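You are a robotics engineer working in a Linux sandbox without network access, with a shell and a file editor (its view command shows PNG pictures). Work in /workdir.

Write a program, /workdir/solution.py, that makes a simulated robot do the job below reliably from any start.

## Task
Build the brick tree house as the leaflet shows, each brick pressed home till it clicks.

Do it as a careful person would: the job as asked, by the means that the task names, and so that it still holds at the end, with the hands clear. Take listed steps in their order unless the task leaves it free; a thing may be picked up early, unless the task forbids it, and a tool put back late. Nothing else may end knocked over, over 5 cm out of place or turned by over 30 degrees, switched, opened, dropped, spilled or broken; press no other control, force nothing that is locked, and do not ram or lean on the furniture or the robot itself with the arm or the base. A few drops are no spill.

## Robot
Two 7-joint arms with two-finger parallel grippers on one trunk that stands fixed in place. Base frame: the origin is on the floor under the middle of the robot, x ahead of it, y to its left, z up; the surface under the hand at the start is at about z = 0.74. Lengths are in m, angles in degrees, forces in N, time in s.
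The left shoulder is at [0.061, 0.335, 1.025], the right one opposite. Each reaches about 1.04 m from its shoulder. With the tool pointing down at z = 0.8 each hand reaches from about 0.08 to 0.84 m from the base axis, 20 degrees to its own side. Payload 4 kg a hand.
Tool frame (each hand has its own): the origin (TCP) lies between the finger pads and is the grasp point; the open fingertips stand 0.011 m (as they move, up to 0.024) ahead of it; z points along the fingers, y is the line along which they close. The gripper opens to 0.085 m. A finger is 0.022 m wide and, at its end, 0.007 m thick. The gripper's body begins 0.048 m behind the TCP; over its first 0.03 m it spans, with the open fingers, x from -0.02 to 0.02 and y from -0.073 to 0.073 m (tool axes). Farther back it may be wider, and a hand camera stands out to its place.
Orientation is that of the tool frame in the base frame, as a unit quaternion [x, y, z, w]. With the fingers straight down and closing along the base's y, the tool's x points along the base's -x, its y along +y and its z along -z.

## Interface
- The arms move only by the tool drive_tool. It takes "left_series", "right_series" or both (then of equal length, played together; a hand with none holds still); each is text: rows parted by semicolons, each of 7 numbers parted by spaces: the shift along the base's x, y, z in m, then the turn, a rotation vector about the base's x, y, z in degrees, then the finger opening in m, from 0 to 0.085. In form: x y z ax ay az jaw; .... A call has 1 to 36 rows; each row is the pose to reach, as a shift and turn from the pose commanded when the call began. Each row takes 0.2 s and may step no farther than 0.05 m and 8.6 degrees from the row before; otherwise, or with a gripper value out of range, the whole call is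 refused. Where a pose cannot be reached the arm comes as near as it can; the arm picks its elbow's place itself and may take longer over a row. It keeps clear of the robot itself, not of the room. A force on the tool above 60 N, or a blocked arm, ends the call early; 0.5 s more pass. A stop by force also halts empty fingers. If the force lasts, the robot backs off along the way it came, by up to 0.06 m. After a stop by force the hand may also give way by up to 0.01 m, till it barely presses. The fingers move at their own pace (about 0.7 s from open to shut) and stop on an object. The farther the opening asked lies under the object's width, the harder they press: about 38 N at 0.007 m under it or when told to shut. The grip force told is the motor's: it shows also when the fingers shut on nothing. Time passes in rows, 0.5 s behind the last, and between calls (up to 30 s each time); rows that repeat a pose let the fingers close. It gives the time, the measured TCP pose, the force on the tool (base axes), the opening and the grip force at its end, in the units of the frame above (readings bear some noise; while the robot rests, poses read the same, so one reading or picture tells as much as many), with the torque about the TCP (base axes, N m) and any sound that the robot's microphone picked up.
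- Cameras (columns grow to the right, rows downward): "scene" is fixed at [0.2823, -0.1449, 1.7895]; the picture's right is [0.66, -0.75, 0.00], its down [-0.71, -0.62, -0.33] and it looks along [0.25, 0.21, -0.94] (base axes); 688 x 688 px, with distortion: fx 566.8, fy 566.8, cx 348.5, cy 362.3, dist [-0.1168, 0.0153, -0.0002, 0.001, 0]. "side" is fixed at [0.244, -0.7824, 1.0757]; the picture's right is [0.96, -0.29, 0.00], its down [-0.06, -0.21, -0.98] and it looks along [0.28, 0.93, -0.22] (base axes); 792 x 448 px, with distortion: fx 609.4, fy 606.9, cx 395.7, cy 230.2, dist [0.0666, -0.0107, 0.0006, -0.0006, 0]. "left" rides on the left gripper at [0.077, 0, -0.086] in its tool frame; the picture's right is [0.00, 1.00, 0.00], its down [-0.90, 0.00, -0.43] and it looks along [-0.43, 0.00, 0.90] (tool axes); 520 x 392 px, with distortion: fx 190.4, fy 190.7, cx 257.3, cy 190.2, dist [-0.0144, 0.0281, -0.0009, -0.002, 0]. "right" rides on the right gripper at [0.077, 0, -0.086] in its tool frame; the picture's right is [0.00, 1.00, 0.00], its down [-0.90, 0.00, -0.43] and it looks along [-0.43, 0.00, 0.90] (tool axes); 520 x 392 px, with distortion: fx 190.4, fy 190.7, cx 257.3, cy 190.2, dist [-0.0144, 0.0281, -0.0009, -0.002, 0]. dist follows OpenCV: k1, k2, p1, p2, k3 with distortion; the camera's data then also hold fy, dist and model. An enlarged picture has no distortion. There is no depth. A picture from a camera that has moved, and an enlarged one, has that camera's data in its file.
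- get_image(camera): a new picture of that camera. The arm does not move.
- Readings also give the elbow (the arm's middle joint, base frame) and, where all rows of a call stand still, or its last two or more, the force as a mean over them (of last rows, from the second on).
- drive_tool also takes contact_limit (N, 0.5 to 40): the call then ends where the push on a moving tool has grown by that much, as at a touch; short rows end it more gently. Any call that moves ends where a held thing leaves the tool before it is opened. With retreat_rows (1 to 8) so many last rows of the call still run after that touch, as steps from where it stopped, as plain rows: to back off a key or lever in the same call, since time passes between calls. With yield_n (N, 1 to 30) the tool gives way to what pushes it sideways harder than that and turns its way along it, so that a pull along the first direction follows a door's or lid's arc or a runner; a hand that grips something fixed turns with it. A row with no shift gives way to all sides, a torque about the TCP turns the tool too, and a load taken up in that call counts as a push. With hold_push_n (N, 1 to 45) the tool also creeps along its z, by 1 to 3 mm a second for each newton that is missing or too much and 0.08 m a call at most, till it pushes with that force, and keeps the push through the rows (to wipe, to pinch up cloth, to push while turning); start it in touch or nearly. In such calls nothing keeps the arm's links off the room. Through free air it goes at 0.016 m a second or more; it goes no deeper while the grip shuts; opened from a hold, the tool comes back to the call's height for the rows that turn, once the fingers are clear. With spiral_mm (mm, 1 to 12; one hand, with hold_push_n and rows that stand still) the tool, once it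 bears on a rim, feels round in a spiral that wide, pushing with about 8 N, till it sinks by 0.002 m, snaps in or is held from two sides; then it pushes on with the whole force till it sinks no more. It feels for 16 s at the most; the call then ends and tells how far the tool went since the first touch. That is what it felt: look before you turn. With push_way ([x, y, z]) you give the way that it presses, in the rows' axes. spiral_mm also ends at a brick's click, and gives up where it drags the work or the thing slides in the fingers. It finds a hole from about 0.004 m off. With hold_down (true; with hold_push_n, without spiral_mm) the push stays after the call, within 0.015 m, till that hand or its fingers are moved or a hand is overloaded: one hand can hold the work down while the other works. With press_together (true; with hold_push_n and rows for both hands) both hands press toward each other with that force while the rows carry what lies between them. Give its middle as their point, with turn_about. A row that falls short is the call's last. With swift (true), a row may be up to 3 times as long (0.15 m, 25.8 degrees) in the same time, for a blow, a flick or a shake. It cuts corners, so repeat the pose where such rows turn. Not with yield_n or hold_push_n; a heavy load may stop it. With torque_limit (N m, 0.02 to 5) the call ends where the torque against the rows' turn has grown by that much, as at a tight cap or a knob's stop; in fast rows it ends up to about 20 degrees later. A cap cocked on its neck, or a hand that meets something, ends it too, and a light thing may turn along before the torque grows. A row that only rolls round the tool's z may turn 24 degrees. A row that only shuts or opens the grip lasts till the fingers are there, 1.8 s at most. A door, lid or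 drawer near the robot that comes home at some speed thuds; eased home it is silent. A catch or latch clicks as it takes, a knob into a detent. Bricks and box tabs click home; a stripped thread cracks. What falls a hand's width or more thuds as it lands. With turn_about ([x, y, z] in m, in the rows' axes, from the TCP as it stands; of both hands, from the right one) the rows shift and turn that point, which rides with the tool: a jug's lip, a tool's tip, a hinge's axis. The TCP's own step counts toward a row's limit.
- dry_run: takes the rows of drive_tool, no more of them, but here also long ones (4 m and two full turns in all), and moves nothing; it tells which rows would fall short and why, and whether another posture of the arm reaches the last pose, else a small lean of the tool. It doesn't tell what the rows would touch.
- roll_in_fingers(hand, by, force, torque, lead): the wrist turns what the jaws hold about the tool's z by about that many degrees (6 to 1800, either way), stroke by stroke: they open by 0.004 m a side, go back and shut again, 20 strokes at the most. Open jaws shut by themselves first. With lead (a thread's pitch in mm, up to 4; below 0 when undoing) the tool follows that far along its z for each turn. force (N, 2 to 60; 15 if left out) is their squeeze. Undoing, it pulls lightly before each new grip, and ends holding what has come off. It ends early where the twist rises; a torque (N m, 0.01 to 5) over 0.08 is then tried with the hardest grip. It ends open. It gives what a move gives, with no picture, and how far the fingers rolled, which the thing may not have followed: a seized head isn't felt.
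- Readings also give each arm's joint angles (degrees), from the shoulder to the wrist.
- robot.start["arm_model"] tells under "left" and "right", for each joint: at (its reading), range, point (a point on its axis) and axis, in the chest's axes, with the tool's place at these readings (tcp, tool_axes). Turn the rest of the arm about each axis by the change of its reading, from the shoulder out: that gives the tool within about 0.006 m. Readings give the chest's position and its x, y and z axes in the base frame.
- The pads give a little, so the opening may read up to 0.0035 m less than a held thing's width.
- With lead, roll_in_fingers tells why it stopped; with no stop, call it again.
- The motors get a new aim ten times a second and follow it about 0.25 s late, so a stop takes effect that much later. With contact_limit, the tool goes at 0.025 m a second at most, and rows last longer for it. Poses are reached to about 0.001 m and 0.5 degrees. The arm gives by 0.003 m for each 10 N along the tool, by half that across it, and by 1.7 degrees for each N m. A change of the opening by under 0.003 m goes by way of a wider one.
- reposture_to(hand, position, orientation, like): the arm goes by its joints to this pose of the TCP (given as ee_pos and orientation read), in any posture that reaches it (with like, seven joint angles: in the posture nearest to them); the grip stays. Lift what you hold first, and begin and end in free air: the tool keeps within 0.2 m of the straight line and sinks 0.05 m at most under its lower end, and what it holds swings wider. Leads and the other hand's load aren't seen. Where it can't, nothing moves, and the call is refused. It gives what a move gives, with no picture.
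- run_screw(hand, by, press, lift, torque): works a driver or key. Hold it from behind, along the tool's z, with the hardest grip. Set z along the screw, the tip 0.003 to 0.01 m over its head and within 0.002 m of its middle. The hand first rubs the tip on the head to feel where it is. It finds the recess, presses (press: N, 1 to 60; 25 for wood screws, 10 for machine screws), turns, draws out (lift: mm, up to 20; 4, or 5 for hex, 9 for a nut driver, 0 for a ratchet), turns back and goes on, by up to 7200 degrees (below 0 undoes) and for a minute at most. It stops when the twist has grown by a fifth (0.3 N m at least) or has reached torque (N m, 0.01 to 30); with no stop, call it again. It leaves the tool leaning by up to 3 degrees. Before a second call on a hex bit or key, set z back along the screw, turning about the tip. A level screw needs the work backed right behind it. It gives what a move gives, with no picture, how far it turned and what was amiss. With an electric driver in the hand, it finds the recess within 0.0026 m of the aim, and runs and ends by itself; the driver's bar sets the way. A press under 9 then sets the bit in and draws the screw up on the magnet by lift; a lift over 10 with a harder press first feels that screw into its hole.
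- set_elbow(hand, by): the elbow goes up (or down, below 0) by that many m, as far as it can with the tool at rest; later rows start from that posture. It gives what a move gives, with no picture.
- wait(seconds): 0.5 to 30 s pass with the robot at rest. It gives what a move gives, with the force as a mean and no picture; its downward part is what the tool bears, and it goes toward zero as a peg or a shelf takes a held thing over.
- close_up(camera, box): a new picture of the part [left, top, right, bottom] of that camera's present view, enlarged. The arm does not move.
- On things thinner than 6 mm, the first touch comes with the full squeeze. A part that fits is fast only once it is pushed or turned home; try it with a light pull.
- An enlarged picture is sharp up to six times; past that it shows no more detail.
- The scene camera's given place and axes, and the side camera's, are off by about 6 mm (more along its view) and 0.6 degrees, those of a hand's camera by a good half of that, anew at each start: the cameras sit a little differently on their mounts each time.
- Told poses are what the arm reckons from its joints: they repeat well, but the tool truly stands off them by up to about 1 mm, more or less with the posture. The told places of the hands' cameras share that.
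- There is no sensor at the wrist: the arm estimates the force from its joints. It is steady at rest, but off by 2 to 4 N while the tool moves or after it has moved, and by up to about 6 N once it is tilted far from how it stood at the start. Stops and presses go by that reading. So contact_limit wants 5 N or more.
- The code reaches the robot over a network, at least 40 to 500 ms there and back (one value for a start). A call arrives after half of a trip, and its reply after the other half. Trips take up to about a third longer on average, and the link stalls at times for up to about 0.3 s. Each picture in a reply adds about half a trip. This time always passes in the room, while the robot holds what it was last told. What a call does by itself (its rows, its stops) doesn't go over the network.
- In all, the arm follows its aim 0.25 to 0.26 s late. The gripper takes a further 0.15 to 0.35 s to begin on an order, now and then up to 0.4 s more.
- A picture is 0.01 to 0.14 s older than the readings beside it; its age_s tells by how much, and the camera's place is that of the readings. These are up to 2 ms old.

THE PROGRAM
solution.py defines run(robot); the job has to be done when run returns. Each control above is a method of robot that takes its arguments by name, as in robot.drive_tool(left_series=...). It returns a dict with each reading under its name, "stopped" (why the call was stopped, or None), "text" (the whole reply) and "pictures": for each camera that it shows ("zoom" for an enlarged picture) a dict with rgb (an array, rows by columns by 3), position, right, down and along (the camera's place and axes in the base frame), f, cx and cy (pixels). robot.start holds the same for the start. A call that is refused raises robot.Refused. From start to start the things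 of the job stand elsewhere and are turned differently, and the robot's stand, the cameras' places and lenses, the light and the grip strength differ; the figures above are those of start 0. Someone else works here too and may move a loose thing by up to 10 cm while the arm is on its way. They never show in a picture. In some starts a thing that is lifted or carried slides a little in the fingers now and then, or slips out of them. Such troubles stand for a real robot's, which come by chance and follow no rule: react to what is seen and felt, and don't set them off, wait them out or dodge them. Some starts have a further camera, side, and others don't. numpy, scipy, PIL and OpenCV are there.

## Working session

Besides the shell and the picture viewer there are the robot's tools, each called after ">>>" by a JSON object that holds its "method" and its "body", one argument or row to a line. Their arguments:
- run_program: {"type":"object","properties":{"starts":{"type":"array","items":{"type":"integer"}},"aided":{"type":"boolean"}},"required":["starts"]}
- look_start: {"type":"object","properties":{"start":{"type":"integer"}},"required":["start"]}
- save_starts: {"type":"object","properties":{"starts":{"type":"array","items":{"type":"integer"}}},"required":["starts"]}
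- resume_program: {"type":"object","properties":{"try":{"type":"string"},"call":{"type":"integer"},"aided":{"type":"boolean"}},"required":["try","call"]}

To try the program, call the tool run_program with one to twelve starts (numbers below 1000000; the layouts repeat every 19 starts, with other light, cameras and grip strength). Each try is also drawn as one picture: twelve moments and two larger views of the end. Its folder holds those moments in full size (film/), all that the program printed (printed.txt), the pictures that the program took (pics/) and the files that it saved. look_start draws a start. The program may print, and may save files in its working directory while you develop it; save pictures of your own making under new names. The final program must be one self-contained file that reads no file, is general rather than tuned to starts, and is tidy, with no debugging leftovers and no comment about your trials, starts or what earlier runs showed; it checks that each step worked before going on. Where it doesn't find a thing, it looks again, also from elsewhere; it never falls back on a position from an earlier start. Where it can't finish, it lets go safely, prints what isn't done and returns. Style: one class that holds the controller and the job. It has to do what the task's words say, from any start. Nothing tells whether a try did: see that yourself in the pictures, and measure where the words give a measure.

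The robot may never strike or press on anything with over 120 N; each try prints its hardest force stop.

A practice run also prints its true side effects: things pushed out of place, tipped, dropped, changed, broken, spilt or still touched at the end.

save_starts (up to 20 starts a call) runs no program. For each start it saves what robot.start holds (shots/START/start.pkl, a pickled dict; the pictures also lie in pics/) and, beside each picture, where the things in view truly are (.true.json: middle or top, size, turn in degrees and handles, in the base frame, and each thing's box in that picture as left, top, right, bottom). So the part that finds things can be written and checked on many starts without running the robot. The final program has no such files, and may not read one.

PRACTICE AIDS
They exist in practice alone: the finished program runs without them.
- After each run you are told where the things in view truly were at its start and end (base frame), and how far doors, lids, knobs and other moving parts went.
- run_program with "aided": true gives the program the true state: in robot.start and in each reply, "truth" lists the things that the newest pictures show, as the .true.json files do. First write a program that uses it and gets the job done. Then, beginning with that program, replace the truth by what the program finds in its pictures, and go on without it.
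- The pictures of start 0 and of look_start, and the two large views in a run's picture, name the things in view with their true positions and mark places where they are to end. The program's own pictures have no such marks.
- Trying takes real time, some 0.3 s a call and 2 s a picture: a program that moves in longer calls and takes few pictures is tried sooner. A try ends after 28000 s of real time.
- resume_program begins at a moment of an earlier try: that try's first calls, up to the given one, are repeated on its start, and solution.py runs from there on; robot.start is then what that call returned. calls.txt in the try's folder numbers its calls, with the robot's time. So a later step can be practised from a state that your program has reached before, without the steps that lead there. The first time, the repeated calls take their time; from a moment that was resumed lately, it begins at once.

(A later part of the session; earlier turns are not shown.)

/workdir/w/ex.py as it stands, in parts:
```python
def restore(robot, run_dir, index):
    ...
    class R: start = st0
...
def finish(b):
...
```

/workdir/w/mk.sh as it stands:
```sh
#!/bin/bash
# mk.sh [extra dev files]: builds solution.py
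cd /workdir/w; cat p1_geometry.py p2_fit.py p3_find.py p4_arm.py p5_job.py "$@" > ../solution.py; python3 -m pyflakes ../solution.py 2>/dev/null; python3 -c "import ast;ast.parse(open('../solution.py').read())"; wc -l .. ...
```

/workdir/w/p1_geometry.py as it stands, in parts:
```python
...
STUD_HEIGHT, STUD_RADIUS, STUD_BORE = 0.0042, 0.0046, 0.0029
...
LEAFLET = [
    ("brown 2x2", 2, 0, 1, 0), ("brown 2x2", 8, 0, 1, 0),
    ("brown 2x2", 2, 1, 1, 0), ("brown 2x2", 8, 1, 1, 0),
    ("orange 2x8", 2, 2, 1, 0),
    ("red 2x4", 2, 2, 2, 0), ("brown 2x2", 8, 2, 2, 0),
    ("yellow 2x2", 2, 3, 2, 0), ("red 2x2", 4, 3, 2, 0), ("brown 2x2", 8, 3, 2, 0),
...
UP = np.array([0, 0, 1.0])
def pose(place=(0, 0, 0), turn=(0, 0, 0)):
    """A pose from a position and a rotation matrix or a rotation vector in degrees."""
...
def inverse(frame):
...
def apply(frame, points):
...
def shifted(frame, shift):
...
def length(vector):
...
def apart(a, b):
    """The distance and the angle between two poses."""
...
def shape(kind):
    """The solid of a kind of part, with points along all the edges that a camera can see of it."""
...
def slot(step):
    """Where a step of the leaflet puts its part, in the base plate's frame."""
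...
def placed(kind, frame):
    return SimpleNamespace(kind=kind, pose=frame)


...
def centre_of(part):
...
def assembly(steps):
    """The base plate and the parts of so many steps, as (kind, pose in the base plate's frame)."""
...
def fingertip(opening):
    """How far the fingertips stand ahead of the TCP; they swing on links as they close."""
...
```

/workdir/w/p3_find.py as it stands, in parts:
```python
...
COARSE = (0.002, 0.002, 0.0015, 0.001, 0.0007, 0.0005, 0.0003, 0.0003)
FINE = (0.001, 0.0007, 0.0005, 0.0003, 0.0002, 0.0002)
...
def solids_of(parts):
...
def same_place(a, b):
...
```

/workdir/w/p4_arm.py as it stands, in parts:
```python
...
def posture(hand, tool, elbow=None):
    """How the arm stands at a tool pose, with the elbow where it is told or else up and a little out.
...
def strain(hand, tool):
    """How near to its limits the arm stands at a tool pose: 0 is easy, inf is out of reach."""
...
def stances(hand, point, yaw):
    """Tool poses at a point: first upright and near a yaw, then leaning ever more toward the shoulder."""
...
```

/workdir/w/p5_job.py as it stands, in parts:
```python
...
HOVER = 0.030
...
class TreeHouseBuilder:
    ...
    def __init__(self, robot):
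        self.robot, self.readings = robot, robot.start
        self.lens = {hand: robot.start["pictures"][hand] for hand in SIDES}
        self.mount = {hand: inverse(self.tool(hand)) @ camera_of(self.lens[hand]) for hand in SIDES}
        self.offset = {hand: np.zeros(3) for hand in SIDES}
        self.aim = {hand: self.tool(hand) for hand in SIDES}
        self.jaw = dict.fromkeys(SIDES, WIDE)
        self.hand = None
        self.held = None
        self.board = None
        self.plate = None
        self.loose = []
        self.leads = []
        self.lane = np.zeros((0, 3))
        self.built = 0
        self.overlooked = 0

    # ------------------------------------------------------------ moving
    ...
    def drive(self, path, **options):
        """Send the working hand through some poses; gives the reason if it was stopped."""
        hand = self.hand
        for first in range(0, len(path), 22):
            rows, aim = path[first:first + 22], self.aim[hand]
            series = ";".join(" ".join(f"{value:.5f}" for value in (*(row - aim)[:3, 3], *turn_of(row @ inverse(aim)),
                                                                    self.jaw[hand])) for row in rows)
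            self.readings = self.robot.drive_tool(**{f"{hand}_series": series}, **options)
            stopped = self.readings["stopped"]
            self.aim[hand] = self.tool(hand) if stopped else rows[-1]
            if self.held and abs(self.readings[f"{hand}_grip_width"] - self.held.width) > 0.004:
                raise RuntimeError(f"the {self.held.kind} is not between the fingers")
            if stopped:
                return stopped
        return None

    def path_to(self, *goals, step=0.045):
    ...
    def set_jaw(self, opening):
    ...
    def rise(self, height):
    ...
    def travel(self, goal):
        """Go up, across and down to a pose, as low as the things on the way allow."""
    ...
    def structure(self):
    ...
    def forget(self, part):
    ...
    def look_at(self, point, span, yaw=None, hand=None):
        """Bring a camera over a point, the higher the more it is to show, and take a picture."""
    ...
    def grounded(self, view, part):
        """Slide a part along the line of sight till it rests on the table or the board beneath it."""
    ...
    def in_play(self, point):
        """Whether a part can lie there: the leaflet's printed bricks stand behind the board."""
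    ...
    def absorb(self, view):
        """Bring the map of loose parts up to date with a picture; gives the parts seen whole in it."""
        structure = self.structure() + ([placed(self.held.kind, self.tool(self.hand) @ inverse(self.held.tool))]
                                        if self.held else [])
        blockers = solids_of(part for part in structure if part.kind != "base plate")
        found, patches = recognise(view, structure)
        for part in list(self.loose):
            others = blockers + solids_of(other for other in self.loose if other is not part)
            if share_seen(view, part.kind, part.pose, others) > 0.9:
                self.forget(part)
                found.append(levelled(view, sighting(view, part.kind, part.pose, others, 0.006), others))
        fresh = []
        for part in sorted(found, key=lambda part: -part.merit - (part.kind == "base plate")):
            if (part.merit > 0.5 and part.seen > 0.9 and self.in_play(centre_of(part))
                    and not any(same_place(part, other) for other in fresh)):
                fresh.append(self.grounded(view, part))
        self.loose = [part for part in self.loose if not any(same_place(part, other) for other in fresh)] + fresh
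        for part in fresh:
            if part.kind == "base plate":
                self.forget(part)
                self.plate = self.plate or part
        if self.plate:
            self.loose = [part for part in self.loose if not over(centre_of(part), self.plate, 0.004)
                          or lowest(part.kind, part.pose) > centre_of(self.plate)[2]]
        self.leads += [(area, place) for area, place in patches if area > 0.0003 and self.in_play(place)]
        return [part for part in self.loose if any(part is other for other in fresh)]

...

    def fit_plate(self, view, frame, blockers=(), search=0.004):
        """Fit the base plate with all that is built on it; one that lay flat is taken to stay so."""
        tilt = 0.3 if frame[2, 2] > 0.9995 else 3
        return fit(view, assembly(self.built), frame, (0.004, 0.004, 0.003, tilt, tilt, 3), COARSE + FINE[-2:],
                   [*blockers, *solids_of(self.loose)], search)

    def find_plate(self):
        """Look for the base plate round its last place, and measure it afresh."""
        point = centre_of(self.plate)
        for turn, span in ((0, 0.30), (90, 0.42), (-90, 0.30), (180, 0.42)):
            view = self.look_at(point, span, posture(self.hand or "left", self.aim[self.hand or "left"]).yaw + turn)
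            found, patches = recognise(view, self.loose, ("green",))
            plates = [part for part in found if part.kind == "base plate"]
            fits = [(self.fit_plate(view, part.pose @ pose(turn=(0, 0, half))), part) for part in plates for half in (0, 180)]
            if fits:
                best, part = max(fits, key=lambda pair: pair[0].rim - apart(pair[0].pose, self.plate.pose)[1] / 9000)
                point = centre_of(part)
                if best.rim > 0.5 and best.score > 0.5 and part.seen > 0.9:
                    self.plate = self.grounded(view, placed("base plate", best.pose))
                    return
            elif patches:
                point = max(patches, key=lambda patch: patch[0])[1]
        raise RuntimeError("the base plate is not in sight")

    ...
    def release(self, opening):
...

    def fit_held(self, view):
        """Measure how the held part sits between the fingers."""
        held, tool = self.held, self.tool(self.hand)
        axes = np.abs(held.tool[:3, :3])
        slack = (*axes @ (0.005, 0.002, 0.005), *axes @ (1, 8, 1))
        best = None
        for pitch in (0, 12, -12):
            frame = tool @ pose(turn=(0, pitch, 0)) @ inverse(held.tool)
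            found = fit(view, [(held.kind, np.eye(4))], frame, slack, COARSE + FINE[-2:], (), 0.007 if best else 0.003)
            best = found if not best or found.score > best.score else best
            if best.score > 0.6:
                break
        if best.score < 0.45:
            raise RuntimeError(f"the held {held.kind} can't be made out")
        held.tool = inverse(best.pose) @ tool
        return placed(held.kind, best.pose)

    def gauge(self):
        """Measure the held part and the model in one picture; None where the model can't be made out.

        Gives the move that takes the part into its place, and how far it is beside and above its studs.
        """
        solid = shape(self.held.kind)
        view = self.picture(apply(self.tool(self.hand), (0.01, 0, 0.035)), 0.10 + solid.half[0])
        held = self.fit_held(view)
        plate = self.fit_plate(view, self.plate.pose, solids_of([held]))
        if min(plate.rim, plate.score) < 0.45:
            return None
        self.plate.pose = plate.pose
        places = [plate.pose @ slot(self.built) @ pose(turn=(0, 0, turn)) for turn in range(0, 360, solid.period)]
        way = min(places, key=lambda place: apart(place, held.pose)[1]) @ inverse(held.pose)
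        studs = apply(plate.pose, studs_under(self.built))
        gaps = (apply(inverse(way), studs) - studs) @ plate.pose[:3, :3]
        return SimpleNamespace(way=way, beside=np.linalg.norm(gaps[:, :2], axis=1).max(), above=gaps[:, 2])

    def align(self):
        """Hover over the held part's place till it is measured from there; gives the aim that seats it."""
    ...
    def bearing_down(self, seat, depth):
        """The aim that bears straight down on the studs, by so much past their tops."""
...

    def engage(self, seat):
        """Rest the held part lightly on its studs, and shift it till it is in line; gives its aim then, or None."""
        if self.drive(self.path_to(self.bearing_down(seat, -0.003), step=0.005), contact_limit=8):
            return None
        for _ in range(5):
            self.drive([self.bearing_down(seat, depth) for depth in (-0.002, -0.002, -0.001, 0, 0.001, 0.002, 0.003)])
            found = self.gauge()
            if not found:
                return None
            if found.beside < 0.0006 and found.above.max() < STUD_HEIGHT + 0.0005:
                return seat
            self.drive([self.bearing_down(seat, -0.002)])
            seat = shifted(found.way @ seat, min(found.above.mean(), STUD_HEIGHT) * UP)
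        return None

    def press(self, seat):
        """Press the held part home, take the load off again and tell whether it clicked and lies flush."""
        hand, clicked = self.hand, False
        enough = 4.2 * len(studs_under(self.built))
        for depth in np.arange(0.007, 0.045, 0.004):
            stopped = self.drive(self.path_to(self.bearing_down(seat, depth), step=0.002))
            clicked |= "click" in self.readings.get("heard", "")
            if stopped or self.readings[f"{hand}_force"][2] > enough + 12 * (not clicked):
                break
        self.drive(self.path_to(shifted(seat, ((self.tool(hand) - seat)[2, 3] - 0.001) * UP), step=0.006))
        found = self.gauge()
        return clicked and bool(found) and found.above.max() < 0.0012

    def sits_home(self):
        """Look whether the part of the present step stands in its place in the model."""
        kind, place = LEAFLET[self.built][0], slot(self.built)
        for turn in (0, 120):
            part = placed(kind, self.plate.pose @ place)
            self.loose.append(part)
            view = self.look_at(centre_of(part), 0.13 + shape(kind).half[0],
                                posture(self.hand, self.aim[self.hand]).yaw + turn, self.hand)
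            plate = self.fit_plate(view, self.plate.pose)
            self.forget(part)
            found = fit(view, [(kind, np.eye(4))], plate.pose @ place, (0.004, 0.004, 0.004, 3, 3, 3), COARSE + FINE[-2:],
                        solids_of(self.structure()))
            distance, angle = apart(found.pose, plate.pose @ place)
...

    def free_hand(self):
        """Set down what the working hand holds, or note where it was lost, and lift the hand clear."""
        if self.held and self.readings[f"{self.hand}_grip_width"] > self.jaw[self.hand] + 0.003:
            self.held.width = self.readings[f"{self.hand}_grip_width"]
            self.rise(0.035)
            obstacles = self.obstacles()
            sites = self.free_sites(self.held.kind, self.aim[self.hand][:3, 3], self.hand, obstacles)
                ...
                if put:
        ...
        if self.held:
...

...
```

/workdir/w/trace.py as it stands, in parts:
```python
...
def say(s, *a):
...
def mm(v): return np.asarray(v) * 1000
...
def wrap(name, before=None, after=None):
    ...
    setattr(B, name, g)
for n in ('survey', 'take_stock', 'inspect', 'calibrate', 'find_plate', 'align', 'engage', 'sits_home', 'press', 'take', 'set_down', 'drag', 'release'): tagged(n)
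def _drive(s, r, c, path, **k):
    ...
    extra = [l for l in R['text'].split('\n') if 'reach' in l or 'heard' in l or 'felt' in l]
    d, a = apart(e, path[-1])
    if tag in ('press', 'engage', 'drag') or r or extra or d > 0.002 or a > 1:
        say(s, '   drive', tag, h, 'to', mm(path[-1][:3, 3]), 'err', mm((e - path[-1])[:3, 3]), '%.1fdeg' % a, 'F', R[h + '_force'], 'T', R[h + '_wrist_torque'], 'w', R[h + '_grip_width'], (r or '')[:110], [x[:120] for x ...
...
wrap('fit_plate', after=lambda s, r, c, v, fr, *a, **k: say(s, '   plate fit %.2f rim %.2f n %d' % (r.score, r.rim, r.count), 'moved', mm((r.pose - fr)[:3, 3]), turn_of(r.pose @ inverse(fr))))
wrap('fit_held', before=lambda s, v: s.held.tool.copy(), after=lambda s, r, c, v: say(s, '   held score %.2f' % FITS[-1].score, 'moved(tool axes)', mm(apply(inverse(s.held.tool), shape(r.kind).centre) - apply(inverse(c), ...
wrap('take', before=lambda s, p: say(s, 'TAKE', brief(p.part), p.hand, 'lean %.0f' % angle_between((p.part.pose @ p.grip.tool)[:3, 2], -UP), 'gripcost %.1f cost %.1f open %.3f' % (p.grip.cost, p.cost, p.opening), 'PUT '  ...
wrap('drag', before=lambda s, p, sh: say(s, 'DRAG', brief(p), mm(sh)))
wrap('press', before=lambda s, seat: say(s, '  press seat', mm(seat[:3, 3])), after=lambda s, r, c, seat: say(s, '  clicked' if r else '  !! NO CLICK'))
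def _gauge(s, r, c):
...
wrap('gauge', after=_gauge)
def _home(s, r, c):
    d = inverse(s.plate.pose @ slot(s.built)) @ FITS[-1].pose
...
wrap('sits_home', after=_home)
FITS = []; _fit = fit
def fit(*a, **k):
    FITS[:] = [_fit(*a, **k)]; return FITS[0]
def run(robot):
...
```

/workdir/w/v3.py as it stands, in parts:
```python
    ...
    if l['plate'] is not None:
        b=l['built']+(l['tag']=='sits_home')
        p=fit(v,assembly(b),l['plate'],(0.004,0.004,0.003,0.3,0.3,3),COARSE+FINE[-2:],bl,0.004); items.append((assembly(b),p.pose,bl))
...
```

View /workdir/w/m1.png

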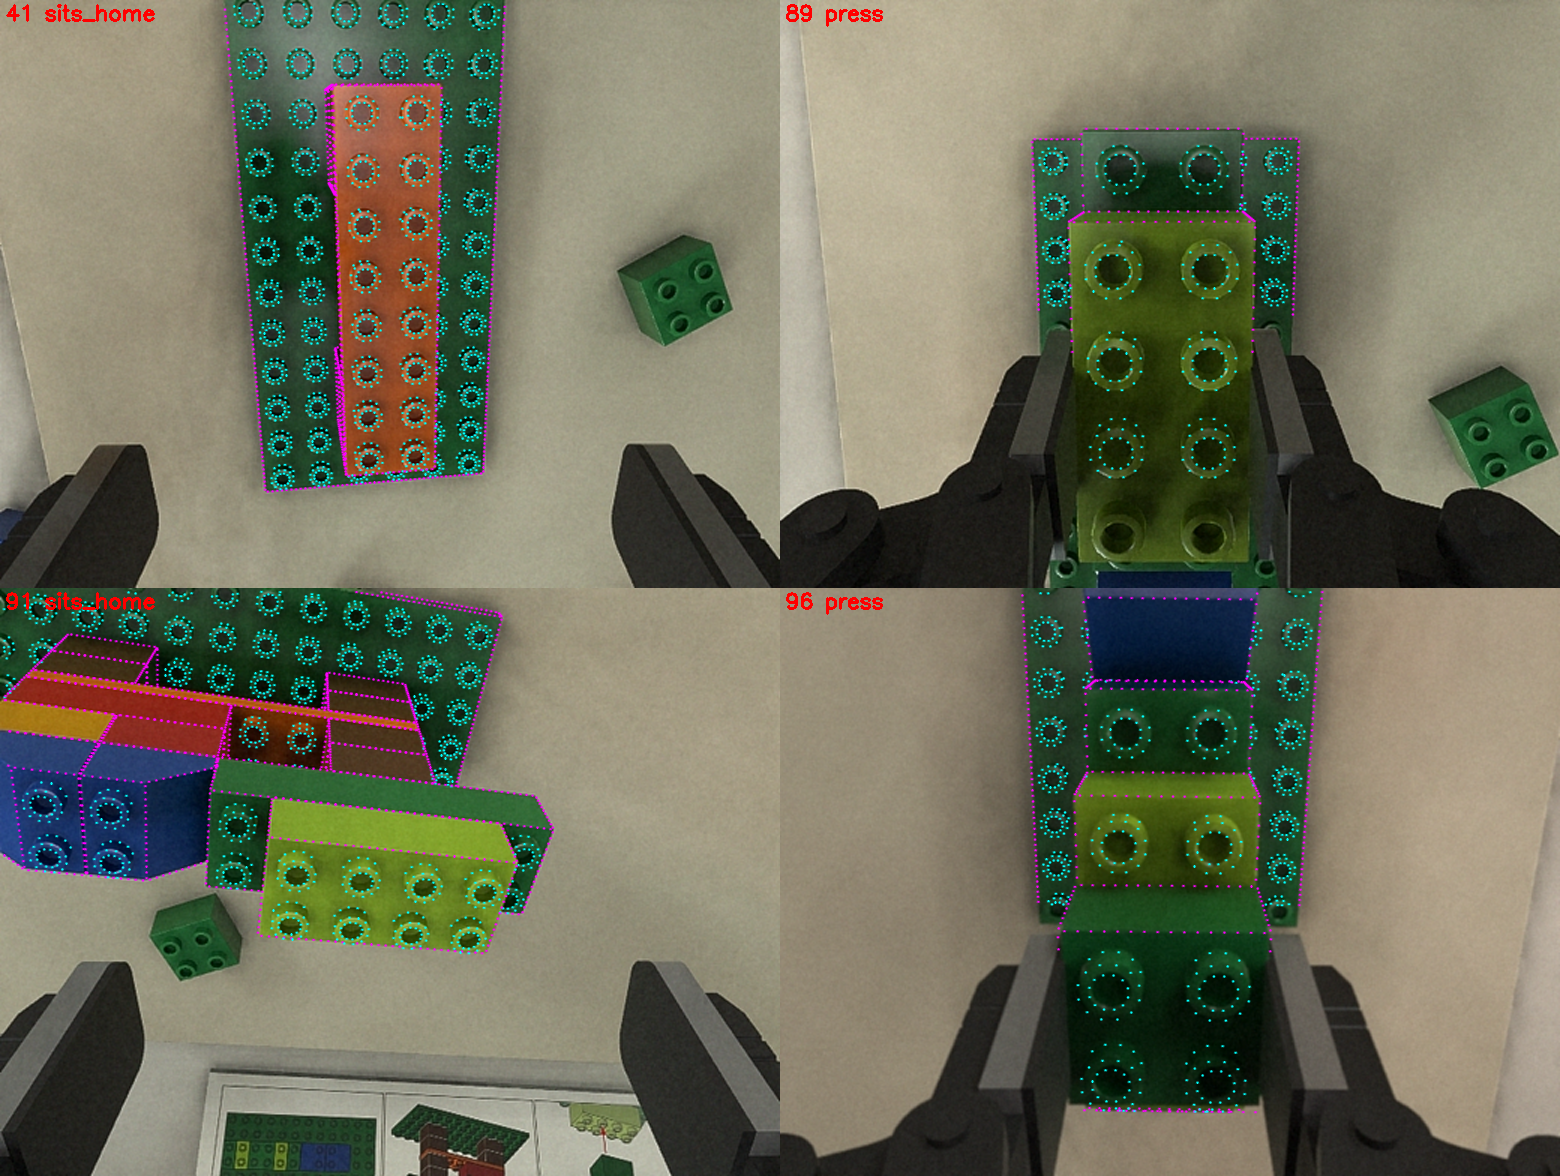

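```bash
cd /workdir/w
python3 - <<'E'
s=open('p5_job.py').read()
s=s.replace('''        self.built = 0
''','''        self.built = 0
        self.clicks = 0
''')
s=s.replace('''            stopped = self.readings["stopped"]
''','''            stopped = self.readings["stopped"]
            self.clicks += "click" in self.readings.get("heard", "")
''')
a=s.index('    def fit_held(self, view):'); b=s.index('    def gauge(self):')
s=s[:a]+'''    def fit_held(self, view):
        """Measure how the held part sits between the fingers; it may have slid or tipped there."""
        held, tool = self.held, self.tool(self.hand)
        axes = np.abs(held.tool[:3, :3])
        slack = (*axes @ (0.005, 0.002, 0.005), *axes @ (1, 8, 1))
        guesses = [(0, 0, 0.0), (0, 0, 0.003), (0.005, 0, 0.006), (-0.005, 0, 0.006), (0, 12, 0.007), (0, -12, 0.007)]
        best = max((fit(view, [(held.kind, np.eye(4))], tool @ pose((0, 0, slid), (0, pitch, 0)) @ inverse(held.tool),
                        slack, COARSE + FINE[-2:], (), search) for slid, pitch, search in guesses),
                   key=lambda found: found.score)
        if best.score < 0.45:
            raise RuntimeError(f"the held {held.kind} can't be made out")
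        held.tool = inverse(best.pose) @ tool
        return placed(held.kind, best.pose)

'''+s[b:]
a=s.index('    def engage(self, seat):'); b=s.index('    def free_hand(self):')
s=s[:a]+'''    def engage(self, seat):
        """Rest the held part lightly on its studs and shift it till it is in line; gives its aim then, or None.

        It comes down a little to the side on which no part of its layer stands yet.
        """
        aside = 0.002 * self.plate.pose[:3, 0]
        if self.drive(self.path_to(shifted(seat, aside + 0.025 * UP), shifted(seat, aside + 0.008 * UP), step=0.005),
                      contact_limit=8):
            return None
        for tries_left in (3, 2, 1, 0):
            self.drive([self.bearing_down(seat, depth) for depth in (-0.002, -0.002, -0.001, 0, 0.001, 0.002, 0.003)])
            found = self.gauge()
            if not found:
                break
            if found.beside < (0.0006 if tries_left else 0.002) and found.above.max() < STUD_HEIGHT + 0.0008:
                return seat
            self.drive([self.bearing_down(seat, -0.002)])
            seat = shifted(found.way @ seat, min(found.above.mean(), STUD_HEIGHT) * UP)
        return None

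    def press(self, seat):
        """Bear down ever harder, with the tool kept level, till a click, a slip or ample force; then ease off."""
        hand, clicks, level, aim = self.hand, self.clicks, self.tool(self.hand), seat
        for depth in np.arange(0.007, 0.05, 0.004):
            aim = pose(seat[:3, 3], (level @ inverse(self.tool(hand)) @ aim)[:3, :3])
            stopped = self.drive(self.path_to(self.bearing_down(aim, depth), step=0.002))
            sunk = (seat - self.tool(hand))[2, 3]
            if stopped or self.clicks > clicks or sunk > 0.004 or self.readings[f"{hand}_force"][2] > 40:
                break
        self.drive(self.path_to(shifted(seat, -(sunk + 0.002) * UP), step=0.008))
        return sunk

    def tamp(self):
        """Press the part of the present step home from above, with the shut fingers."""
        solid = shape(LEAFLET[self.built][0])
        top = apply(self.plate.pose @ slot(self.built), (*solid.studs.mean(0) / 2, solid.height + STUD_HEIGHT))
        tools = (stance @ pose((0, 0, -fingertip(0)))
                 for stance in stances(self.hand, top, posture(self.hand, self.aim[self.hand]).yaw))
        seat = next(tool for tool in tools if strain(self.hand, shifted(tool, 0.02 * UP)) < np.inf)
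        self.set_jaw(0)
        self.travel(shifted(seat, 0.02 * UP))
        self.drive(self.path_to(self.bearing_down(seat, 0.002), step=0.003))
        self.press(seat)
        self.rise(0.035)

    def proud(self):
        """Look how far the part of the present step stands above its place; None where it isn't seen there."""
        kind, place = LEAFLET[self.built][0], slot(self.built)
        for turn in (0, 120, -120):
            part = placed(kind, self.plate.pose @ place)
            self.loose.append(part)
            try:
                view = self.look_at(centre_of(part), 0.13 + shape(kind).half[0],
                                    posture(self.hand, self.aim[self.hand]).yaw + turn, self.hand)
                plate = self.fit_plate(view, self.plate.pose)
            finally:
                self.forget(part)
            home = plate.pose @ place
            found = max((fit(view, [(kind, np.eye(4))], shifted(home, height * UP), (0.004, 0.004, 0.004, 3, 3, 3),
                             COARSE[2:] + FINE[-2:], solids_of(self.structure())) for height in (0, 0.0035)),
                        key=lambda found: found.score)
            *beside, height = (inverse(home) @ found.pose)[:3, 3]
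            if min(found.score, plate.score, plate.rim) > 0.45 and length(beside) < 0.002:
                self.plate.pose = plate.pose
                return height
        return None

    def seat(self):
        """Put the held part into the model. Once pressed it is never lifted, for the model would come along."""
        kind, clicks = self.held.kind, self.clicks
        for _ in range(3):
            seat = self.engage(self.align())
            if seat is not None or self.clicks > clicks:
                break
            self.rise(HOVER)
        else:
            raise RuntimeError(f"the {kind} doesn't find its studs")
        if self.clicks == clicks and self.press(seat) < -0.002:
            self.drive([self.aim[self.hand]] * 2, hold_push_n=28, spiral_mm=2, push_way=[0, 0, -1])
            self.aim[self.hand] = self.tool(self.hand)
        self.release(self.held.width + 0.014)
        for tamps_left in (2, 1, 0):
            height, clicked = self.proud(), self.clicks > clicks
            flush = clicked if height is None else height < 0.0018
            if flush and (clicked or not tamps_left):
                self.built += 1
                return
            if height is None or not tamps_left:
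                raise RuntimeError(f"the {kind} doesn't stand in its place")
            self.tamp()

'''+s[b:]
s=s.replace('''    def fit_plate(self, view, frame, blockers=(), search=0.004):''','''    def fit_plate(self, view, frame, blockers=()):''')
s=s.replace('''        return fit(view, assembly(self.built), frame, (0.004, 0.004, 0.003, tilt, tilt, 3), COARSE + FINE[-2:],
                   [*blockers, *solids_of(self.loose)], search)
''','''        return max((fit(view, assembly(self.built), frame, (0.004, 0.004, 0.003, tilt, tilt, 3), COARSE + FINE[-2:],
                        [*blockers, *solids_of(self.loose)], search) for search in (0.0, 0.005)),
                   key=lambda found: found.score)
''')
s=s.replace('''                    self.plate = self.grounded(view, placed("base plate", best.pose))
''','''                    self.plate = self.grounded(view, placed("base plate", best.pose))
                    self.loose = [part for part in self.loose
                                  if not any(same_place(part, other) for other in self.structure()[1:])]
''')
s=s.replace('''            if (part.merit > 0.5 and part.seen > 0.9 and self.in_play(centre_of(part))
                    and not any(same_place(part, other) for other in fresh)):
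''','''            rivals = fresh + [other for other in self.loose if other.kind != part.kind and other.merit > part.merit]
            if (part.merit > 0.5 and part.seen > 0.9 and self.in_play(centre_of(part))
                    and not any(same_place(part, other) for other in rivals)):
''')
open('p5_job.py','w').write(s)
s=open('p1_geometry.py').read()
s=s.replace("    return SimpleNamespace(kind=kind, pose=frame)\n","    return SimpleNamespace(kind=kind, pose=frame, merit=0.6)\n")
open('p1_geometry.py','w').write(s)
s=open('trace.py').read()
s=s.replace("'sits_home', 'press',","'proud', 'tamp', 'press',")
a=s.index("def _home("); b=s.index("FITS = []")
s=s[:a]+'''wrap('proud', after=lambda s, r, c: say(s, '  PROUD', s.built, '!! None' if r is None else '%.2f' % mm(r), 'scores', ['%.2f' % f.score for f in FITS[-2:]], 'clicks', s.clicks, 'real %.0f cpu %.0f' % (time.time() - T0, time.process_time())))
wrap('tamp', before=lambda s: say(s, '  !! TAMP'))
'''+s[b:]
s=s.replace("FITS[:] = [_fit(*a, **k)]; return FITS[0]","FITS[:] = FITS[-7:] + [_fit(*a, **k)]; return FITS[-1]")
s=s.replace("'   held score %.2f' % FITS[-1].score","'   held scores ' + ' '.join('%.2f' % f.score for f in FITS[-6:])")
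s=s.replace("after=lambda s, r, c, seat: say(s, '  clicked' if r else '  !! NO CLICK'))","after=lambda s, r, c, seat: say(s, '  PRESSED', s.built, 'sunk %.1f' % mm(r), 'F %.0f' % s.peak, 'grip', s.readings[s.hand + '_gripper_force'], 'clicked' if s.clicks > s.c0 else '!! NO CLICK'))")
s=s.replace("before=lambda s, seat: say(s, '  press seat', mm(seat[:3, 3]))","before=lambda s, seat: (setattr(s, 'peak', 0), setattr(s, 'c0', s.clicks), say(s, '  press seat', mm(seat[:3, 3])))")
s=s.replace("    d, a = apart(e, path[-1])\n","    d, a = apart(e, path[-1]); s.peak = max(getattr(s, 'peak', 0), R[h + '_force'][2])\n")
s=s.replace("if tag in ('press', 'engage', 'drag')","if tag in ('press', 'engage', 'drag', 'tamp')")
open('trace.py','w').write(s)
s=open('v3.py').read().replace("sits_home","proud"); open('v3.py','w').write(s)
E
cat > e7.py <<'E'

def run(robot):
    b = restore(robot, '014_start13', 37)
    b.seat()
    b.built -= 1
    b.tamp(); b.proud()
    finish(b)
    print(os.popen("sed 's/ T .*//' trace.txt | cut -c1-130").read())
E
grep -n "pic 3[678] " ../runs/014_start13/trace.txt | cut -c1-60; ./mk.sh trace.py ex.py e7.py
```

```text
140:  212 c128    pic 36 inspect right [ 790. -293.  754.] 0
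143:  224 c134    pic 37 align right [617. 103. 819.] 0.16
149:  228 c137    pic 38 engage right [616. 102. 792.] 0.16
1651 ../solution.py
```

>>> {"method": "resume_program", "body": {
  "try": "014_start13",
  "call": 133
}}

```text
start 13: the program ran to its end; ended at 262 s after 32 calls; force stops 0; side effects: none; picture: runs/015_start13/film.png
truly, at the start (base frame, m): green base plate middle [0.616, 0.091, 0.756], turned 91.0 degrees; brown two-by-two brick middle [0.478, 0.363, 0.763], turned -149.0 degrees; brown two-by-two brick middle [0.55, 0.509, 0.763], turned 167.0 degrees; brown two-by-two brick middle [0.522, -0.025, 0.763], turned -175.0 degrees; brown two-by-two brick middle [0.631, 0.431, 0.763], turned 67.0 degrees; orange two-by-eight building plate middle [0.788, -0.293, 0.756], turned -39.0 degrees; red two-by-four brick middle [0.61, -0.098, 0.763], turned 86.0 degrees; brown two-by-two brick middle [0.707, 0.183, 0.763], turned -35.0 degrees; yellow two-by-two brick middle [0.505, 0.207, 0.763], turned -141.0 degrees; red two-by-two brick middle [0.755, -0.103, 0.763], turned -65.0 degrees; brown two-by-two brick middle [0.464, 0.279, 0.758], turned -175.0 degrees; blue two-by-two sloped brick middle [0.791, 0.473, 0.763], turned 33.0 degrees; blue two-by-two sloped brick middle [0.469, -0.03, 0.757], turned 3.0 degrees; green two-by-six brick middle [0.57, 0.277, 0.763], turned -5.0 degrees; light green two-by-four brick middle [0.635, -0.228, 0.763], turned -63.0 degrees; green two-by-two brick middle [0.741, 0.081, 0.763], turned -62.0 degrees
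truly, at the end (base frame, m): green base plate middle [0.617, 0.092, 0.756], turned 91.0 degrees; brown two-by-two brick middle [0.616, 0.14, 0.769], turned -179.0 degrees; brown two-by-two brick middle [0.55, 0.509, 0.763], turned 167.0 degrees; brown two-by-two brick middle [0.618, 0.044, 0.788], turned 91.0 degrees; brown two-by-two brick middle [0.618, 0.044, 0.769], turned 1.0 degrees; orange two-by-eight building plate middle [0.617, 0.092, 0.801], turned 91.0 degrees; red two-by-four brick middle [0.61, -0.098, 0.763], turned 86.0 degrees; brown two-by-two brick middle [0.616, 0.14, 0.788], turned -89.0 degrees; yellow two-by-two brick middle [0.505, 0.207, 0.763], turned -141.0 degrees; red two-by-two brick middle [0.755, -0.103, 0.763], turned -65.0 degrees; brown two-by-two brick middle [0.464, 0.278, 0.757], turned -176.0 degrees; blue two-by-two sloped brick middle [0.791, 0.473, 0.763], turned 33.0 degrees; blue two-by-two sloped brick middle [0.469, -0.03, 0.757], turned 2.0 degrees; green two-by-six brick middle [0.57, 0.277, 0.763], turned -5.0 degrees; light green two-by-four brick middle [0.635, -0.228, 0.763], turned -63.0 degrees; green two-by-two brick middle [0.741, 0.081, 0.763], turned -62.0 degrees
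  14. ] 1.1deg F [-0.8, -0.2, 16.9]
  235 c9       drive press right to [612.6  86.7 806.4] err [ 3.6  1.6 17.8] 1.4deg F [-1.7, -1.2, 21.8]
  236 c10      drive press right to [611.9  86.2 802.4] err [ 4.2  2.6 18.6] 1.6deg F [-0.4, 1.1, 21.7]
  237 c11      drive press right to [616.   89.2 819. ] err [ 0.2 -0.4  1.9] 0.4deg F [-1.3, 0.2, 5.1]
  237 c11     PRESSED 4 sunk 0.2 F 22 grip 26.0 clicked
  241 c15     pic 2 proud right [616.  92. 800.] 0.19
  241 c15      plate fit 0.67 rim 0.70 n 1646 moved [ 0.2 -0.1  0.1] [-0.1  0.3 -0. ]
  241 c15     PROUD 4 0.52 scores ['0.79', '0.68'] clicks 1 real 312 cpu 2
  241 c15     !! TAMP
  243 c16      drive tamp right to [601.2  82.1 906.3] err [ 0.  -0.5 -0.5] 0.5deg F [0.2, 0.7, 0.1]
  244 c17      drive tamp right to [616.5  91.6 851.1] err [0.1 0.4 0.4] 0.4deg F [-0.8, 0.5, 0.8]
  246 c18      drive tamp right to [616.1  91.4 833.3] err [-0.1 -0.6 -0.5] 0.4deg F [0.2, 1.0, 0.9]
  246 c18     press seat [616.5  91.6 831.1]
  247 c19      drive press right to [615.3  90.7 828.3] err [ 1.1 -0.3  1.9] 0.6deg F [1.3, 1.9, 2.9]
  248 c20      drive press right to [614.6  90.2 824.3] err [1.7 0.2 5.9] 1.0deg F [1.4, 1.8, 6.6]
  250 c21      drive press right to [613.9  89.6 820.3] err [2.5 0.9 9.9] 0.9deg F [-0.8, 1.5, 11.4]
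  251 c22      drive press right to [613.2  89.1 816.3] err [ 3.1  1.4 13.8] 0.9deg F [-1.4, 0.9, 16.0]
  252 c23      drive press right to [612.5  88.5 812.3] err [ 3.8  1.8 17.8] 1.2deg F [-1.6, 0.8, 20.5]
  253 c24      drive press right to [611.8  88.  808.3] err [ 4.5  2.3 21.7] 1.6deg F [-1.8, 0.8, 24.7]
  254 c25      drive press right to [611.1  87.5 804.3] err [ 5.2  2.9 25.7] 2.1deg F [-2.5, 1.7, 29.4]
  256 c26      drive press right to [610.4  86.9 800.3] err [ 5.9  3.7 29.7] 2.1deg F [-3.2, -0.3, 33.8]
  257 c27      drive press right to [609.7  86.4 796.3] err [ 6.6  4.1 33.7] 2.1deg F [-3.1, 0.8, 38.2]
  258 c28      drive press right to [609.   85.9 792.3] err [ 7.4  4.6 37.7] 2.2deg F [-4.2, -0.2, 43.9]
  260 c29      drive press right to [616.5  91.6 828. ] err [ 0.4 -0.4  2.3] 0.4deg F [-2.6, 0.8, 4.9]
  260 c29     PRESSED 4 sunk 1.1 F 44 grip 20.1 !! NO CLICK
  261 c30      drive tamp right to [616.5  91.6 863. ] err [ 0.3 -0.1 -0.1] 0.4deg F [-0.2, 1.2, 0.0]
  262 c32     pic 3 proud right [616.  92. 800.] 0.19
  262 c32      plate fit 0.67 rim 0.71 n 1648 moved [ 0.3  0.6 -0.5] [-0.1  0.1  0. ]
  262 c32     PROUD 4 0.55 scores ['0.79', '0.68'] clicks 1 real 350 cpu 2
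```

```bash
cd /workdir/w; ./mk.sh trace.py; cat > sum.sh <<'E'
#!/bin/bash
# sum.sh RUN: notable events of all starts of a run
for d in /workdir/runs/$1_start*; do echo "== $(basename $d)"; grep -h '!!\|DRAG\|PUT\|stopped in\|felt' $d/trace.txt | sed 's/ T \[[^]]*\]//; s/gripcost//; s/RuntimeError//' | cut -c1-${2:-170}; 
python3 - $d <<'P'
import re,sys
t=open(sys.argv[1]+'/trace.txt').read()
print('   engage tries',''.join(str(len(re.findall(r'GAUGE engage %d '%i,t))) for i in range(15)),'F',' '.join(re.findall(r'PRESSED \d+ sunk \S+ F (\d+)',t)),'grip',set(re.findall(r'grip (\d+)\.\d',t)))
f=[(float(a),float(b)) for a,b in re.findall(r'plate fit (\S+) rim (\S+)',t)]; h=[max(map(float,x.split())) for x in re.findall(r'held scores ([\d. ]+) moved',t)]
if f and h: print('   min plate',sorted(min(x) for x in f)[:4],'min held',sorted(h)[:3],'proud',' '.join(re.findall(r'PROUD \d+ (\S+)',t)))
P
done
E
chmod +x sum.sh
```

```text
1617 ../solution.py
```

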